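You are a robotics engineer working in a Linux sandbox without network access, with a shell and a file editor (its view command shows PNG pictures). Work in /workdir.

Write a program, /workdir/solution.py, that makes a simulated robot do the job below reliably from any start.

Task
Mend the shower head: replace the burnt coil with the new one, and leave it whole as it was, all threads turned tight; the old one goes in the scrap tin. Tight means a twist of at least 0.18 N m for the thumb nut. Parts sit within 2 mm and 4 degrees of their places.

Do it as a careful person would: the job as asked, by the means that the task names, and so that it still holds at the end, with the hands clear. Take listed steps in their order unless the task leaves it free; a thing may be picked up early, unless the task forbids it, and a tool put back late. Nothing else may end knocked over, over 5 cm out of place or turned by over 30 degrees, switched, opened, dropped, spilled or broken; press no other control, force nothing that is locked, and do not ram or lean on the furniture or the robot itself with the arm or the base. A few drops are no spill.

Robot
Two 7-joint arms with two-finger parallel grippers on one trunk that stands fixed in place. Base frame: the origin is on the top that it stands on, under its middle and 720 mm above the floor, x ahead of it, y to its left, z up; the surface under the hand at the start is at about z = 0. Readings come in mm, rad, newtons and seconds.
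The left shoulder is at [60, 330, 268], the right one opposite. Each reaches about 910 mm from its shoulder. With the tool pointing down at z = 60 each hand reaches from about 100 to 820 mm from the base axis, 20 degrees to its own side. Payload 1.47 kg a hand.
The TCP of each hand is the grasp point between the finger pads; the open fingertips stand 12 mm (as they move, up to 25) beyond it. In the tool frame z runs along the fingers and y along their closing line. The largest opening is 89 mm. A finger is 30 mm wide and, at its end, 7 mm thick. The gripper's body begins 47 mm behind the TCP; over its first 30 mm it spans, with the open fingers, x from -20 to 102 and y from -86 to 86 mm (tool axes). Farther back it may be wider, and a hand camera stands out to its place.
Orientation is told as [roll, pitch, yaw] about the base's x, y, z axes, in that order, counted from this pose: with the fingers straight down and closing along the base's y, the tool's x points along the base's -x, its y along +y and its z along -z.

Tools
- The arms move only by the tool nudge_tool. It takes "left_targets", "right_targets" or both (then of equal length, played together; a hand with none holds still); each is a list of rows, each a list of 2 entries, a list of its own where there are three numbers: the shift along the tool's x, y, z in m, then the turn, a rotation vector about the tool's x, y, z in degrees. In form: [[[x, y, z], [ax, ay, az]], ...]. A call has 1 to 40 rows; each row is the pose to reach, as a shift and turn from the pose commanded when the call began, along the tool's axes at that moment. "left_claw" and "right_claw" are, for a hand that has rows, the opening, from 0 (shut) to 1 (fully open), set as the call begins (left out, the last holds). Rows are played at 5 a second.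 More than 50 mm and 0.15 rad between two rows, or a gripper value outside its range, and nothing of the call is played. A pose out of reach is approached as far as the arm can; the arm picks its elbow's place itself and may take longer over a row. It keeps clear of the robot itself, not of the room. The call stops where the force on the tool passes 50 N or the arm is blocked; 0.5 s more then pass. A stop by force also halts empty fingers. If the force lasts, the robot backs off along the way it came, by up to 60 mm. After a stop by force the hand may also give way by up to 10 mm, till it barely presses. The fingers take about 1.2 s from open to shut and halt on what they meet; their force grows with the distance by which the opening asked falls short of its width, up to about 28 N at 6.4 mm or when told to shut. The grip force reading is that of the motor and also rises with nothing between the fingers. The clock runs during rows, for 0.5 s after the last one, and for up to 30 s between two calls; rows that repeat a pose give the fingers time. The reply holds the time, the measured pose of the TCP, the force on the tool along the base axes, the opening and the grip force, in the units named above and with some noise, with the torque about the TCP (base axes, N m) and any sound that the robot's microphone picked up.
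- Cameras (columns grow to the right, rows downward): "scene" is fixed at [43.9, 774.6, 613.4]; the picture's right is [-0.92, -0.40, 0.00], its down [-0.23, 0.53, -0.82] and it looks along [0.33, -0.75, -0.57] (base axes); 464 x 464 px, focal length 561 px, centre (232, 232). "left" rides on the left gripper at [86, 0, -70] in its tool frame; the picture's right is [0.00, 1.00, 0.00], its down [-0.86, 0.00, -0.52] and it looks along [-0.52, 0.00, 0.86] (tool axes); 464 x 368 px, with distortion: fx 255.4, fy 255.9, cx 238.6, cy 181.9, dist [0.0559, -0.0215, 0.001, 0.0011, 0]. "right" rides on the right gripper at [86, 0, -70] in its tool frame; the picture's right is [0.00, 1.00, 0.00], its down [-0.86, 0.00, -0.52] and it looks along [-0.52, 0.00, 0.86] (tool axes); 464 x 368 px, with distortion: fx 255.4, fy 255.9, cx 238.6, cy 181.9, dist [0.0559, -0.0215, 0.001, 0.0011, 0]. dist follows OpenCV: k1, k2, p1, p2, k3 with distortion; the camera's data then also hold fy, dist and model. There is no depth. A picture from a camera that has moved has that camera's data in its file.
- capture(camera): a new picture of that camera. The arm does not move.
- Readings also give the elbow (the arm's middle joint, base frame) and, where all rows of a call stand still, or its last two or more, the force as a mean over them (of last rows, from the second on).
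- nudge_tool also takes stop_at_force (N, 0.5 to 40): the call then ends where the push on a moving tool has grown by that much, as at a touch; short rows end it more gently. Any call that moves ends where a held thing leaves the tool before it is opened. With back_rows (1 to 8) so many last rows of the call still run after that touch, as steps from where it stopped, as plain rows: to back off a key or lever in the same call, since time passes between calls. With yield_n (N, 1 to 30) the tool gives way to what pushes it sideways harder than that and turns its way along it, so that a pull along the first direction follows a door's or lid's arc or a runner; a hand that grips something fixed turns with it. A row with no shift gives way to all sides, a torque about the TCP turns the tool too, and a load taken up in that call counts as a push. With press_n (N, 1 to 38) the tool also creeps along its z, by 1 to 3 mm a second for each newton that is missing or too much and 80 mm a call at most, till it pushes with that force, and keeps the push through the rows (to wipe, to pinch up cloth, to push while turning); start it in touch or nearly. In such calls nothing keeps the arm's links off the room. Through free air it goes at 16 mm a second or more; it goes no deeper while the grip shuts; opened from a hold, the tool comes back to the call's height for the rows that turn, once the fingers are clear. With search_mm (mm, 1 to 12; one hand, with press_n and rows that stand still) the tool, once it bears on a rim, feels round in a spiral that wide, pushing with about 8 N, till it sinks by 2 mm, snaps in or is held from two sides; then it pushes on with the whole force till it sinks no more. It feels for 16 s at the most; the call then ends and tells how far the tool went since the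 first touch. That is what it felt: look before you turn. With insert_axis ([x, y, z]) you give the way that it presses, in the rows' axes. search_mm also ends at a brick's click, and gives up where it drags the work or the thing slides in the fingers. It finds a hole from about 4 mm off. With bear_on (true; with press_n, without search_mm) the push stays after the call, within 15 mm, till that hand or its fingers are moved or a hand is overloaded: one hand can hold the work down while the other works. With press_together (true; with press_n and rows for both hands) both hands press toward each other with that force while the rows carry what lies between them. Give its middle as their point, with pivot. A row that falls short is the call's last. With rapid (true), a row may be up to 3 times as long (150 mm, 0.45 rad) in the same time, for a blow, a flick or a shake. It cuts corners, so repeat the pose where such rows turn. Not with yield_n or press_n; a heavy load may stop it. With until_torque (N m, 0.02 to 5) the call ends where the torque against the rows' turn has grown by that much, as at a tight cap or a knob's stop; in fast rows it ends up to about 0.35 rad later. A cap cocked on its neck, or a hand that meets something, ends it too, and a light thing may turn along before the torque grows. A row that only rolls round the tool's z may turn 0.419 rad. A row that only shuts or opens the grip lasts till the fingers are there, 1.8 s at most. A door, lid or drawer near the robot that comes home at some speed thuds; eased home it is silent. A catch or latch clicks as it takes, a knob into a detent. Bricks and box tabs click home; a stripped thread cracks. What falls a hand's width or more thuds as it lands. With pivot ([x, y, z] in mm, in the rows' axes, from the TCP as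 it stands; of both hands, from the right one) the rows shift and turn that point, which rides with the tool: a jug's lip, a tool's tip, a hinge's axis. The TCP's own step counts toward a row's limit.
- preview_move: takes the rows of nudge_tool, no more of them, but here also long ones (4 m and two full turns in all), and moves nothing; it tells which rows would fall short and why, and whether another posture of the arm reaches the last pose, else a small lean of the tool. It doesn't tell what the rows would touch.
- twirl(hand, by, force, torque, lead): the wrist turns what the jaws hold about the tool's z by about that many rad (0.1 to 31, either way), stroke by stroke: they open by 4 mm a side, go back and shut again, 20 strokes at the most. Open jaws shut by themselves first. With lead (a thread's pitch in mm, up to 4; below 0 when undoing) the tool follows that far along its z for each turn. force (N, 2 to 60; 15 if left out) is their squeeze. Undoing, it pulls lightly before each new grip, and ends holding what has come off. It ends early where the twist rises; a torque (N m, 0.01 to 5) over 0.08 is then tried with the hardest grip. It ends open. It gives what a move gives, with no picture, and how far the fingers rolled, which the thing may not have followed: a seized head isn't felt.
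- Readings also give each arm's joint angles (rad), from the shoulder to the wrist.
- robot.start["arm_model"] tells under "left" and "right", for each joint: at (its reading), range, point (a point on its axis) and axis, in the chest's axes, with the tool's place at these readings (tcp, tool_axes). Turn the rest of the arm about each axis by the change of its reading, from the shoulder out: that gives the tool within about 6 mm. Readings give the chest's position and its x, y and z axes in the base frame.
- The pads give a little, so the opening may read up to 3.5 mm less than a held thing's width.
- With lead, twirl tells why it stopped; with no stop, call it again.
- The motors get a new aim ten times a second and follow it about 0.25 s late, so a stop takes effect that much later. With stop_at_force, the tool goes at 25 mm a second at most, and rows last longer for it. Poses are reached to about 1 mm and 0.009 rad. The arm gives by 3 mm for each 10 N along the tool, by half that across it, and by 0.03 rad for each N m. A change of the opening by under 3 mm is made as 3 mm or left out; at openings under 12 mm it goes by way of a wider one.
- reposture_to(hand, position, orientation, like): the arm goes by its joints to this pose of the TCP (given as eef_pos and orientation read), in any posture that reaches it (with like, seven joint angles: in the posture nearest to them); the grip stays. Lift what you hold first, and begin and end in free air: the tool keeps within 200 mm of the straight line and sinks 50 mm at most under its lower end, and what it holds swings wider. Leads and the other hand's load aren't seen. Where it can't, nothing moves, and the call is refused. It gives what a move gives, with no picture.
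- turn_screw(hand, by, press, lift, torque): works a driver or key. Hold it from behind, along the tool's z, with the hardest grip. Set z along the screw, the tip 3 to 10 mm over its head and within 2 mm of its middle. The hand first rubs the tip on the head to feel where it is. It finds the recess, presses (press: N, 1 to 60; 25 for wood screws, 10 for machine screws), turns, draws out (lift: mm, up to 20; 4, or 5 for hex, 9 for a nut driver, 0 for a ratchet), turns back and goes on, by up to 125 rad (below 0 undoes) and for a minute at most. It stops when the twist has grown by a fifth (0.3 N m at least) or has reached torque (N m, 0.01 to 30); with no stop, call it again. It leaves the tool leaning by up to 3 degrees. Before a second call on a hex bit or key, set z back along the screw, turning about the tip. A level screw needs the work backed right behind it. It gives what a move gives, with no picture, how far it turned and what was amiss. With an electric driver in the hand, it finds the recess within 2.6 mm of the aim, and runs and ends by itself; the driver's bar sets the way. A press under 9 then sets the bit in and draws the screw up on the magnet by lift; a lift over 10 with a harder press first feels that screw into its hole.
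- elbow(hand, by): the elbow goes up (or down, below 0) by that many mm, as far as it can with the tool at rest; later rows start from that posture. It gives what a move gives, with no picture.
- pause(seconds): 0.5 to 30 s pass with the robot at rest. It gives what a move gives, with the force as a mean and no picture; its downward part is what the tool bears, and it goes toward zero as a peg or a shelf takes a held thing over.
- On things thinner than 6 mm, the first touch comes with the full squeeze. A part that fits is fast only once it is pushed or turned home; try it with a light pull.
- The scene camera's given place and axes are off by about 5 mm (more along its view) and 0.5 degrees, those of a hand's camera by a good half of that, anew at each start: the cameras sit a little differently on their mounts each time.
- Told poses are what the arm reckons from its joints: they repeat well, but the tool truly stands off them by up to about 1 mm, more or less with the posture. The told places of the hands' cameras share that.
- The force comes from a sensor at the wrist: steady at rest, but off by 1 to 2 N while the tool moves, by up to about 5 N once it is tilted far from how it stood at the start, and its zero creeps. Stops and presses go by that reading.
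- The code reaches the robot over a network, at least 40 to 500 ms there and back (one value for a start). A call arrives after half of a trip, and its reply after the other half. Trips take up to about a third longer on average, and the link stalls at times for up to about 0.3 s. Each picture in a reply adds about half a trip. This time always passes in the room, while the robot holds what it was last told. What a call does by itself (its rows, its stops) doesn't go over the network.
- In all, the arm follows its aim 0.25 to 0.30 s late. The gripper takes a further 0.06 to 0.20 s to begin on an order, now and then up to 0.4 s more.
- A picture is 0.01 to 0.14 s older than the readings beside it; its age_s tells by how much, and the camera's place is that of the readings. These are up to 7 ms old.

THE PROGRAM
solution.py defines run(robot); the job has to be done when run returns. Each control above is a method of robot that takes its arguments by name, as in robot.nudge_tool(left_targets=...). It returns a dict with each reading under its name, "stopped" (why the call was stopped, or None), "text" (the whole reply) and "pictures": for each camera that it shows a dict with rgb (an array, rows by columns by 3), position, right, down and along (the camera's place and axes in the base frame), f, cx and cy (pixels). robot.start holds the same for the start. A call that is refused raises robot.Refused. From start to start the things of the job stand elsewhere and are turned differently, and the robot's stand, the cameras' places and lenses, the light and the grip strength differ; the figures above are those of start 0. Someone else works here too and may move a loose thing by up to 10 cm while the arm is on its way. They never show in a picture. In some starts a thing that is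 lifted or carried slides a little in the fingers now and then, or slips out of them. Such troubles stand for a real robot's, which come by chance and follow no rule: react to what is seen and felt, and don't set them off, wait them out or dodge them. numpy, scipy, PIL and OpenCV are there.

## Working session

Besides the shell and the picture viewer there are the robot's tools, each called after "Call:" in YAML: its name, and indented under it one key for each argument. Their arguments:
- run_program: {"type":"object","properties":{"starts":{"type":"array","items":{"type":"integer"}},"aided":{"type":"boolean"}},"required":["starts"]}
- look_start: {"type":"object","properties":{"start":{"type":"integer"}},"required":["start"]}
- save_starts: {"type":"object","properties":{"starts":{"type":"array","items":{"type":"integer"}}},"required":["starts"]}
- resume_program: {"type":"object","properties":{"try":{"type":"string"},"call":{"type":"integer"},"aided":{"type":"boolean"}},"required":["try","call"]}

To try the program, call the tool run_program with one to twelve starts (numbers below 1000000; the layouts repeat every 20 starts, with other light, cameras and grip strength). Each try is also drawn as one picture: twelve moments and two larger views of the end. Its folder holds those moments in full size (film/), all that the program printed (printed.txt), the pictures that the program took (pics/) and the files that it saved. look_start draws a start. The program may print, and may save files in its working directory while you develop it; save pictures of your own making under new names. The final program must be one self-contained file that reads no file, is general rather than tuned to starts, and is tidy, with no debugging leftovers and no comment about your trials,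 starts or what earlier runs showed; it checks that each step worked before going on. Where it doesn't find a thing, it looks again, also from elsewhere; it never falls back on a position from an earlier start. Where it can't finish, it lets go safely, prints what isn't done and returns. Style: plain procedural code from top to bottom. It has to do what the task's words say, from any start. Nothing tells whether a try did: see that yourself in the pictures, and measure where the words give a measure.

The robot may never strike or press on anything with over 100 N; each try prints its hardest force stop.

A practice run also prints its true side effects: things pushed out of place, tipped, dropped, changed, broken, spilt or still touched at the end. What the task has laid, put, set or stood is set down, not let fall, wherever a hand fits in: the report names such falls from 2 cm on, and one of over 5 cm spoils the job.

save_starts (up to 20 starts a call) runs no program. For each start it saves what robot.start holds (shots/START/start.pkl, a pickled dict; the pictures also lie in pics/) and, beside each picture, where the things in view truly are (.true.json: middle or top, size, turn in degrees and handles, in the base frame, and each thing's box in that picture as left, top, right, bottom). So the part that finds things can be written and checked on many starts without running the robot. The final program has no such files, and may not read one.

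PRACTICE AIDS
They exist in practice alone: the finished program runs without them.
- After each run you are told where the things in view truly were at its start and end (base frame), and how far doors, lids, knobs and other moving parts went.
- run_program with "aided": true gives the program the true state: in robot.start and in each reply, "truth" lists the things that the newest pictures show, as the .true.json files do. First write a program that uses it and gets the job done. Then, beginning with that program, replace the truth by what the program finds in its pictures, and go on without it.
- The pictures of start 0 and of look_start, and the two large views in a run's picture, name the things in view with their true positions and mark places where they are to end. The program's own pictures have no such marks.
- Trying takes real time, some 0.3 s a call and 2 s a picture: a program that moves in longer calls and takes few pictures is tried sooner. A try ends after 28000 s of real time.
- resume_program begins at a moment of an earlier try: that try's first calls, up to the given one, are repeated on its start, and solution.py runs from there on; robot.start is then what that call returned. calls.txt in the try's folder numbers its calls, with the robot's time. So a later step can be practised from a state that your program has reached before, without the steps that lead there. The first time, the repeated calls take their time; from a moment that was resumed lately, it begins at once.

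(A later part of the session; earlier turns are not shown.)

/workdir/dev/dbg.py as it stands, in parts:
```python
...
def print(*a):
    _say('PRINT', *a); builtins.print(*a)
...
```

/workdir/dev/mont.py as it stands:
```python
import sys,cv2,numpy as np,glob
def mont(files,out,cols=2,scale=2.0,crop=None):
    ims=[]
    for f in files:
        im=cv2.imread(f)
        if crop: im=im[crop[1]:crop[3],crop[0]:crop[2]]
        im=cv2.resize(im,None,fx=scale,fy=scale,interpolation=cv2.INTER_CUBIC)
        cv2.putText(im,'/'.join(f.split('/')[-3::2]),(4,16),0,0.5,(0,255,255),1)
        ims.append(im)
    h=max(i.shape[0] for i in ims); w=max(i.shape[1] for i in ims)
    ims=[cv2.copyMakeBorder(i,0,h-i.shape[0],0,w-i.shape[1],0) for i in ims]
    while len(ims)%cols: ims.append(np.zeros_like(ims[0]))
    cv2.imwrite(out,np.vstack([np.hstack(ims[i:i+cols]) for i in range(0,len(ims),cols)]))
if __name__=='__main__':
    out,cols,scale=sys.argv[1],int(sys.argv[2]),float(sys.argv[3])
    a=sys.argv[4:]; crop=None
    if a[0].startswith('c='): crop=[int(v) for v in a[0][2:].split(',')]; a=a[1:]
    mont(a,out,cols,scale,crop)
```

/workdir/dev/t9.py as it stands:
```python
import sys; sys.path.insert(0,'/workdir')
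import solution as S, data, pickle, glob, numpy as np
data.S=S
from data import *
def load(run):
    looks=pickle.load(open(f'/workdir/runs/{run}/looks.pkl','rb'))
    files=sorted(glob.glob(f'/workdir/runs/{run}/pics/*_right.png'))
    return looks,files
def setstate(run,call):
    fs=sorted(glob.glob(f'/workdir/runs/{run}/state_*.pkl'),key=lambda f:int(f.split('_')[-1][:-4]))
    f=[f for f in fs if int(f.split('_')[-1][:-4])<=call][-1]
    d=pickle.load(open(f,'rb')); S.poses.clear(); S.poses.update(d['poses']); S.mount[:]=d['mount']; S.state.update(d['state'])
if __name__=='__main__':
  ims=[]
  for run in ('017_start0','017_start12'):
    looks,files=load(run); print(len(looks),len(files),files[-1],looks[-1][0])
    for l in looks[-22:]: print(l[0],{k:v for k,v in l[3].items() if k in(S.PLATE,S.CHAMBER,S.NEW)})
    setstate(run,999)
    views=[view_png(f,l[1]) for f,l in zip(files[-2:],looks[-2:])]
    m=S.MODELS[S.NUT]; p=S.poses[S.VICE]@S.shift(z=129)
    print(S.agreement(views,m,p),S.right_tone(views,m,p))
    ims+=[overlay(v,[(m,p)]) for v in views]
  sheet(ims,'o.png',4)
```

View /workdir/pics/a3.png

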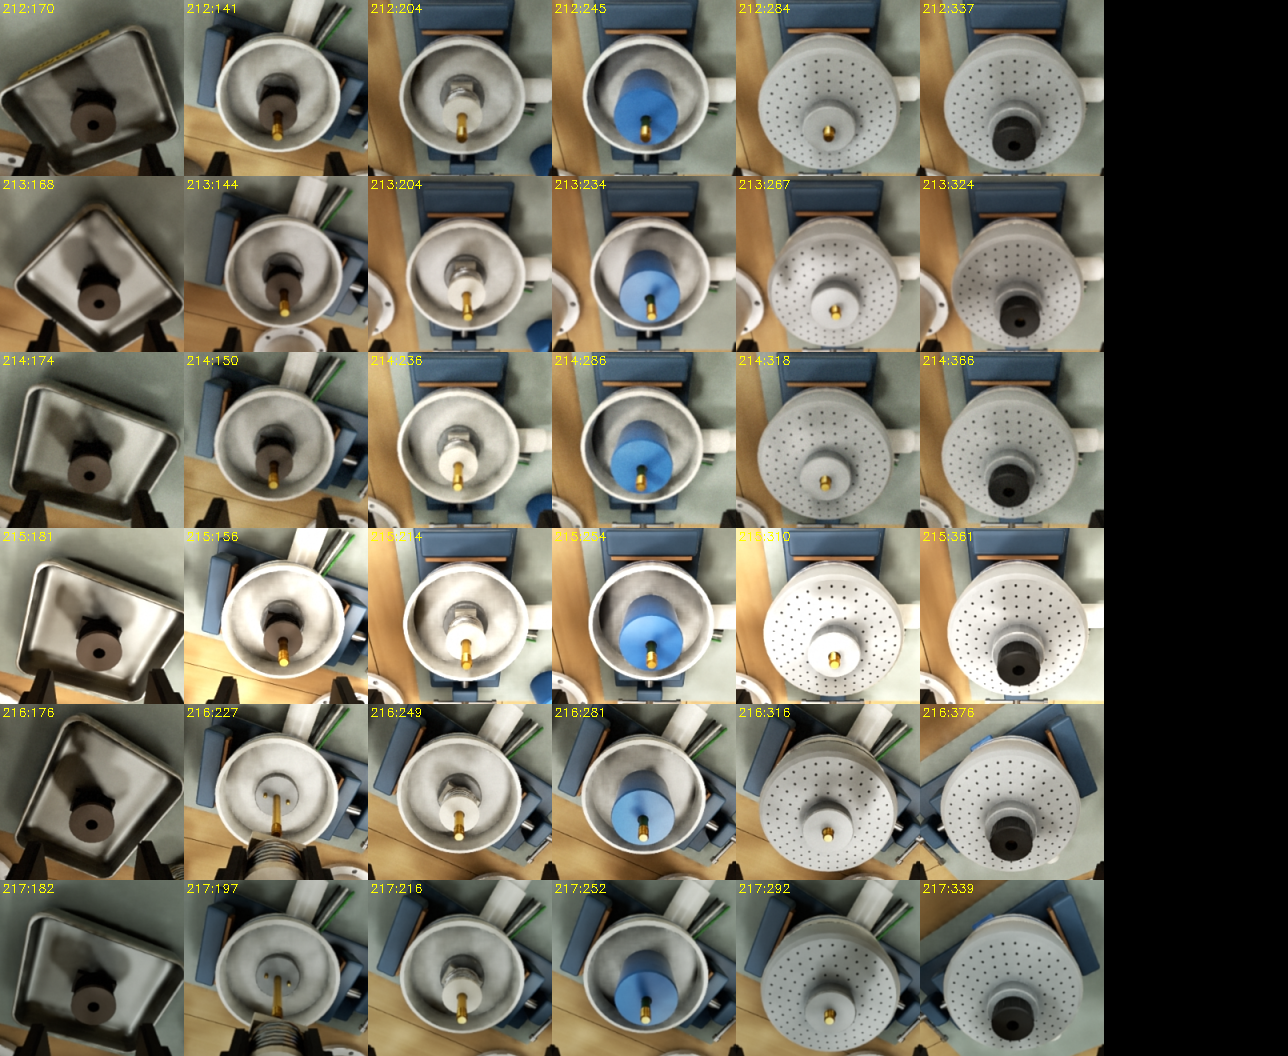

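View /workdir/pics/a4.png

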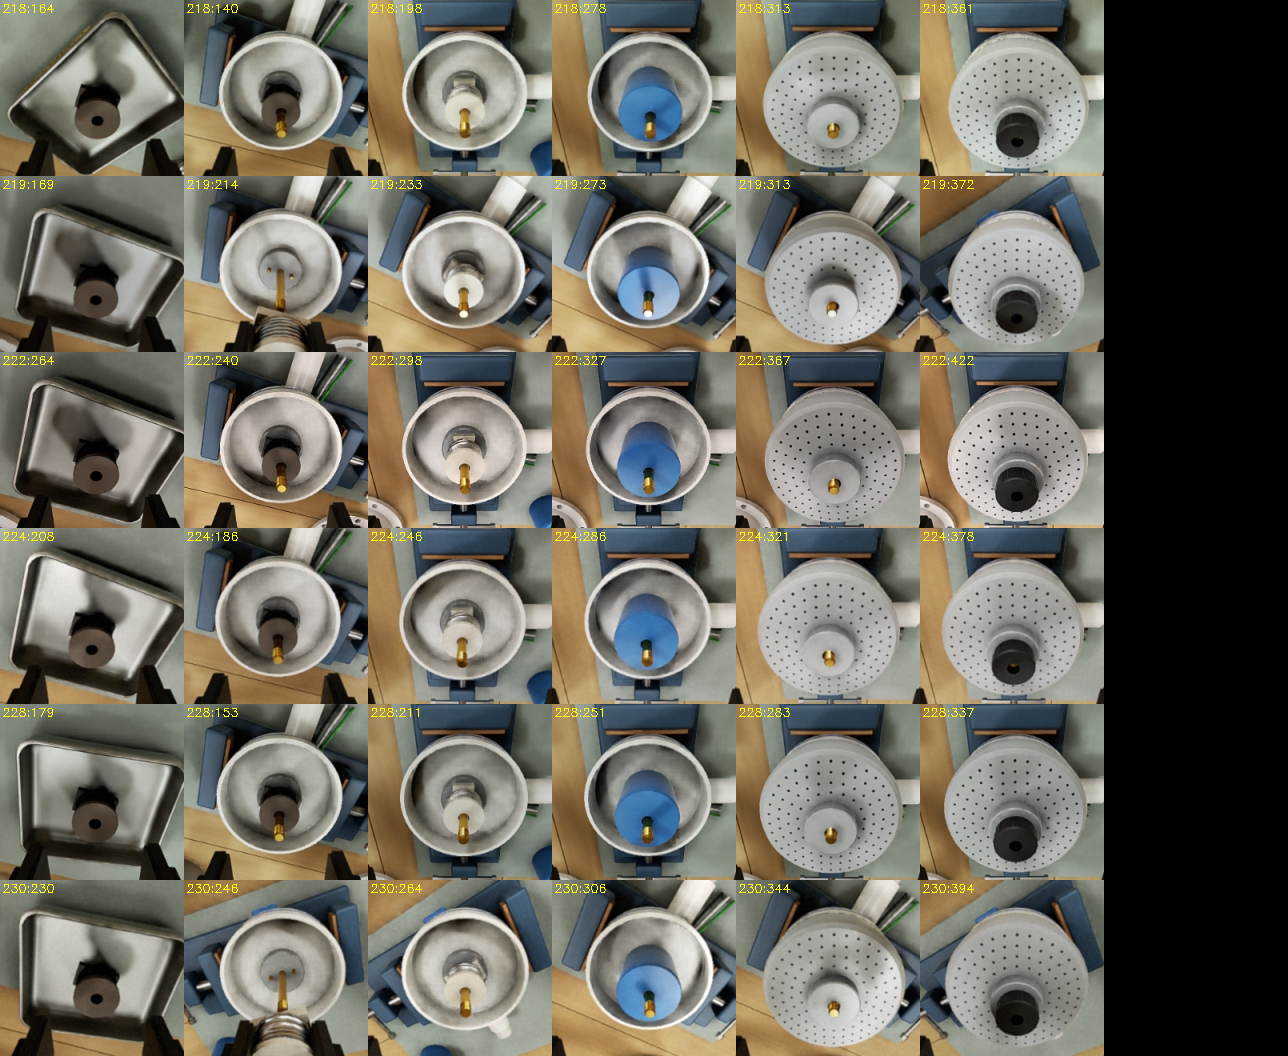

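```bash
cd /workdir; python3 - <<'E'
import pickle,glob
for r in sorted(glob.glob('runs/028_*')+glob.glob('runs/021_*')):
    try: L=pickle.load(open(r+'/looks.pkl','rb'))
    except Exception as e: print(r,e); continue
    for name in ('spray plate','heating chamber'):
        seq=[]
        for c,op,m,t in L:
            if name in t:
                z=t[name][0][2]; y=t[name][1]
                if not seq or abs(seq[-1][1]-y)>=1: seq.append((c,y,z))
        print(r[5:],name[:5],' '.join(f'{c}:{y:.0f}@{z:.0f}' for c,y,z in seq)[:210])
E
```

```text
021_start1 spray 4:-90@103 210:-94@56 353:-97@145 367:-98@103
021_start1 heati 220:-90@85 307:-89@35 313:-83@130
021_start10 spray 4:-90@103 145:-87@57
021_start10 heati 156:-90@85 168:-93@60 255:-92@85
021_start11 spray 4:-90@103 253:-89@60 392:-90@145
021_start11 heati 264:-90@85 276:-89@61 359:-90@130
021_start13 spray 4:-90@103 352:-91@103
021_start13 heati 96:-90@85
021_start14 spray 4:-90@103 100:-91@35 280:-90@144
021_start14 heati 100:-90@85 239:-91@35 245:-90@130
021_start16 spray 4:-90@103 95:-91@35 234:-92@144 254:-93@103
021_start16 heati 95:-90@85 196:-95@130
021_start2 spray 4:-90@103
021_start2 heati 157:-90@85
021_start3 spray 4:-90@103
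021_start3 heati 97:-90@85
021_start4 spray 4:-90@103 117:-91@58 259:-90@144
021_start4 heati 126:-90@85
021_start5 spray 4:-90@103
021_start5 heati 95:-90@85
021_start8 spray 4:-90@103
021_start8 heati 184:-90@85
021_start9 spray 4:-90@103
021_start9 heati 95:-90@85
028_start102 spray 4:-90@103 136:-94@56
028_start102 heati 145:-90@85
028_start110 spray 4:-90@103
028_start110 heati 154:-90@85 265:-95@130 278:-97@85
028_start81 spray 4:-90@103
028_start81 heati 95:-90@85
028_start82 spray 4:-90@103
028_start82 heati 149:-90@85 260:-84@85
028_start83 spray 4:-90@103
028_start83 heati 99:-90@85
028_start84 spray 4:-90@103
028_start84 heati 121:-90@85
028_start85 spray 4:-90@103
028_start85 heati 101:-90@85 116:-85@60 125:-80@35 236:-79@85
028_start86 spray 4:-90@103 337:-91@35 361:-90@145
028_start86 heati 101:-90@85 313:-94@85
028_start87 spray 4:-90@103 265:-89@103
028_start87 heati 96:-90@85 174:-94@35 207:-97@130 219:-96@85
028_start90 spray 6:-90@103 179:-91@59 325:-90@145 342:-89@103
028_start90 heati 184:-90@85 287:-85@131
028_start93 spray 6:-90@103 100:-89@35 232:-90@145
028_start93 heati 100:-90@85
028_start99 spray 4:-90@103
028_start99 heati 96:-90@85 112:-91@60 255:-90@130 272:-95@85
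```

```bash
cd /workdir; python3 dev/mont.py pics/m1.png 2 2 c=90,0,390,300 runs/037_start217/pics/292_right.png runs/037_start217/pics/339_right.png runs/037_start212/pics/284_right.png runs/037_start212/pics/337_right.png; cat dev/data.py; sed -n 1,40p dev/t18.py
```

```text
import pickle, glob, numpy as np, cv2, json, time
import p1_see as S
np.set_printoptions(precision=2,suppress=True,linewidth=170)
def logs():
    out={}
    for f in sorted(glob.glob('/workdir/runs/01[12]_start*/log.pkl')):
        s=int(f.split('start')[1].split('/')[0]); out[s]=pickle.load(open(f,'rb'))
    return dict(sorted(out.items()))
def truth(e):
    return {t['name']:t for t in e['truth'] if 'centre' in t}
def sheet(ims,out,cols,scale=1.0,labels=None):
    o=[]
    for i,im in enumerate(ims):
        im=np.ascontiguousarray(im)
        if im.ndim==2: im=np.dstack([im]*3)
        im=np.clip(im,0,255).astype(np.uint8)
        if scale!=1: im=cv2.resize(im,None,fx=scale,fy=scale,interpolation=cv2.INTER_CUBIC)
        im=im.copy()
        if labels: cv2.putText(im,str(labels[i]),(3,13),0,0.45,(255,0,0),1)
        o.append(im)
    h=max(i.shape[0] for i in o); w=max(i.shape[1] for i in o)
    o=[cv2.copyMakeBorder(i,0,h-i.shape[0],0,w-i.shape[1],0) for i in o]
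    while len(o)%cols: o.append(np.zeros_like(o[0]))
    cv2.imwrite(out,np.vstack([np.hstack(o[i:i+cols]) for i in range(0,len(o),cols)])[...,::-1])
def view_of(e):
    T=np.eye(4); T[:3,:3]=e['pose'][3]; T[:3,3]=e['pose'][0]
    return S.prepare(e['pic'],T,e['opening'])
def view_png(f, opening=89):
    j=json.load(open(f[:-4]+'.json')); j['rgb']=cv2.imread(f)[...,::-1]
    A=np.array([j['right'],j['down'],j['along']])
    C=np.array([[0,1,0],[-0.8572,0,-0.515],[-0.515,0,0.8572]])
    u,_,v=np.linalg.svd(A.T@C); T=np.eye(4); T[:3,:3]=u@v
    T[:3,3]=np.array(j['position'])-T[:3,:3]@[86,0,-70]
    return S.prepare(j,T,opening)
def overlay(view, items, size=300):
    px=[S.outline(view,m,p)[1] for m,p in items]
    allp=np.vstack(px)
    centre=(allp.min(0)+allp.max(0))/2 if len(allp) else np.array([232,184.])
    half=np.ptp(allp,axis=0).max()/2+14 if len(allp) else 180; scale=size/half/2
    M=np.array([[scale,0,-(centre[0]-half)*scale],[0,scale,-(centre[1]-half)*scale]],float)
    im=np.clip(cv2.warpAffine(view['rgb'],M,(size,size),flags=cv2.INTER_CUBIC),0,255).astype(np.uint8)
    for p,c in zip(px,[(255,0,0),(0,255,0),(0,255,255),(255,0,255)]*3):
        for q in p@M[:,:2].T+M[:,2]: cv2.circle(im,(int(q[0]*16),int(q[1]*16)),14,c,-1,cv2.LINE_AA,4)
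    return im
from t9 import *
from builtins import print
import itertools
CASES=(('029_start67',296,S.BURNT),('029_start72',302,S.NEW),('029_start76',216,S.NEW))
def get(run,call,name):
    looks,files=load(run); setstate(run,call); S.poses.pop(name,None); S.state.update(held=None,taken=[],blocked=[])
    idx=[i for i,l in enumerate(looks) if l[0]<=call][-2:]
    return [view_png(files[i+1],looks[i][1]) for i in idx], looks[idx[-1]][3][name]
if __name__=='__main__':
  ims=[]
  for run,call,name in CASES:
    views,(c,yaw,tl)=get(run,call,name); m=S.MODELS[name]
    ways=[S.shift(*c)@S.turn(z=w)@S.turn(y=tl)@S.turn(z=sp)@S.shift(z=-18) for w in range(0,360,10) for sp in range(0,180,15)]
    ways.sort(key=lambda p:-S.best_shift(views,m,p,S.grid(0,1))[0])
    fits=[S.refine(views,m,p,[1,1,1,4,4,8]) for p in ways[:6]]
    p=max(fits,key=lambda p:S.agreement(views,m,p))
    print(run,c,tl,S.carry(p,m['middle']),S.tilt(p),'agr',S.agreement(views,m,p),'score',S.best_shift(views,m,p,S.grid(0,1))[0],'tone',S.right_tone(views,m,p))
    pickle.dump(p,open(f'true_{run}.pkl','wb'))
    ims+=[overlay(v,[(m,p)],250) for v in views]
    place=S.poses[S.VICE][:3,3] if '76' not in run else np.array([257.5,-54.9,22.5])
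    shifts=S.grid(45,2.5,range(59,117,4)) if '76' not in run else S.grid(15,2.5,(0,9))
    t=time.time()
    fits=sorted((S.best_shift(views,m,S.shift(*place[:2])@w,shifts) for w in S.resting_poses(name,False)),key=lambda f:-f[0])
    print(round(time.time()-t),[(round(s,2),S.carry(q,m['middle']).round(),round(S.tilt(q))) for s,q in fits[:8]])
  sheet(ims,'o.png',6)
```

View /workdir/pics/m1.png

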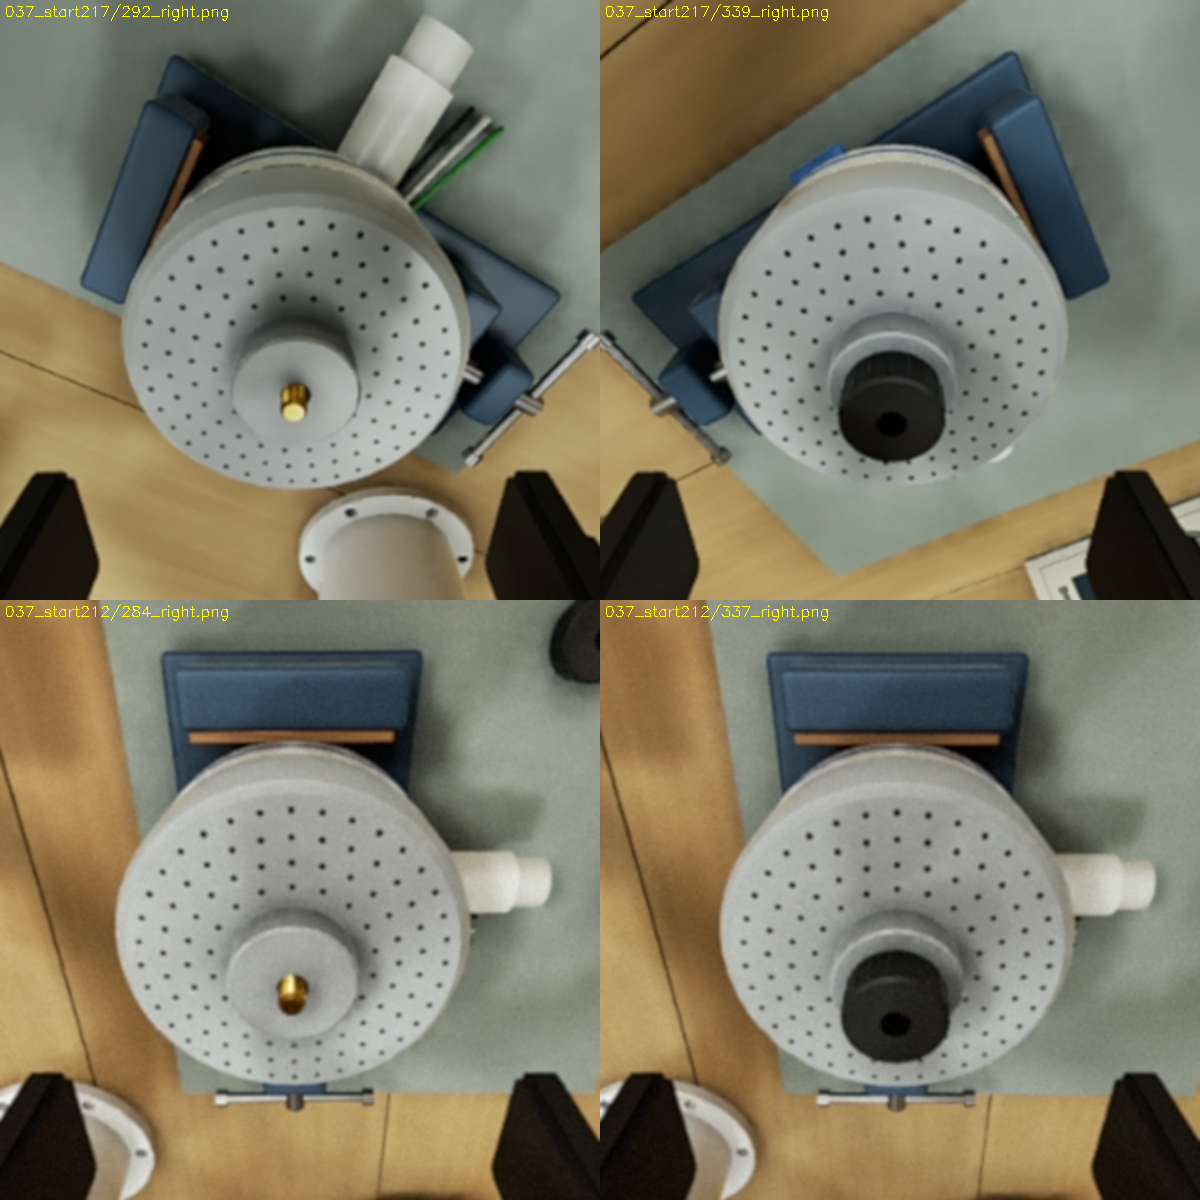

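```bash
cd /workdir; python3 - <<'E'
import pickle,glob,numpy as np
worst={}
for r in sorted(glob.glob('runs/028_*')):
    L=pickle.load(open(r+'/looks.pkl','rb'))
    first,last={}, {}
    for c,op,m,t in L:
        for n,v in t.items(): first.setdefault(n,v); last[n]=v
    for n,ref in (('spray plate',)*2,('heating chamber',)*2,('thumb nut',)*2,('new coil','burnt coil')):
        d=np.linalg.norm(np.subtract(last[n][0],first[ref][0])); w=worst.setdefault(n,[0,0])
        w[0]=max(w[0],round(float(d),1)); w[1]=max(w[1],abs(last[n][2]))
print('worst offset mm, tilt deg:',worst)
E
echo slips $(cat runs/03[27]_*/printed.txt | grep -c slipped) in $(grep -l slipped runs/03[27]_*/printed.txt | wc -l); echo moved $(grep -l "not where it was" runs/03[27]_*/printed.txt | wc -l); echo met $(grep -l "met something" runs/03[27]_*/printed.txt); echo mended $(grep -l "is mended" runs/03[27]_*/printed.txt | wc -l); md5sum solution.py runs/03[27]_*/solution.py | cut -c1-32 | sort | uniq -c; tail -24 solution.py
```

```text
worst offset mm, tilt deg: {'spray plate': [1.4, 0], 'heating chamber': [1.0, 0], 'thumb nut': [0, 0], 'new coil': [0, 0]}
slips 12 in 9
moved 7
met runs/037_start215/printed.txt
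mended 24
     25 f4b19003f945944ca9304cb0f9891dfb
def run(robot):
    state.update(robot=robot, reply=robot.start, held=None, snapped=False, taken=[], blocked=[])
    state['camera_to_tool'] = inv(camera_pose(robot.start['pictures']['right'])) @ hand()
    steps = [('find the things', get_ready),
             ('take the thumb nut off', handle, NUT, park),
             ('take the spray plate off', handle, PLATE, park),
             ('take the heating chamber off', handle, CHAMBER, park),
             ('put the burnt coil in the tin', take_out_burnt_coil),
             ('plug the new coil in', handle, NEW, plug_in),
             ('put the heating chamber back', handle, CHAMBER, refit),
             ('put the spray plate back', handle, PLATE, refit),
             ('screw the thumb nut tight', handle, NUT, screw_on)]
    try:
        while steps:
            _, action, *arguments = steps[0]
            action(*arguments)
            steps.pop(0)
        print('The shower head is mended.')
    except (Failed, Mishap, robot.Refused) as trouble:
        print(f'Stopped: {trouble}. Not done: {"; ".join(step[0] for step in steps)}.')
    try:
        clear_hand()
    except (Mishap, robot.Refused) as trouble:
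        print(f'The hand could not be cleared: {trouble}.')
```

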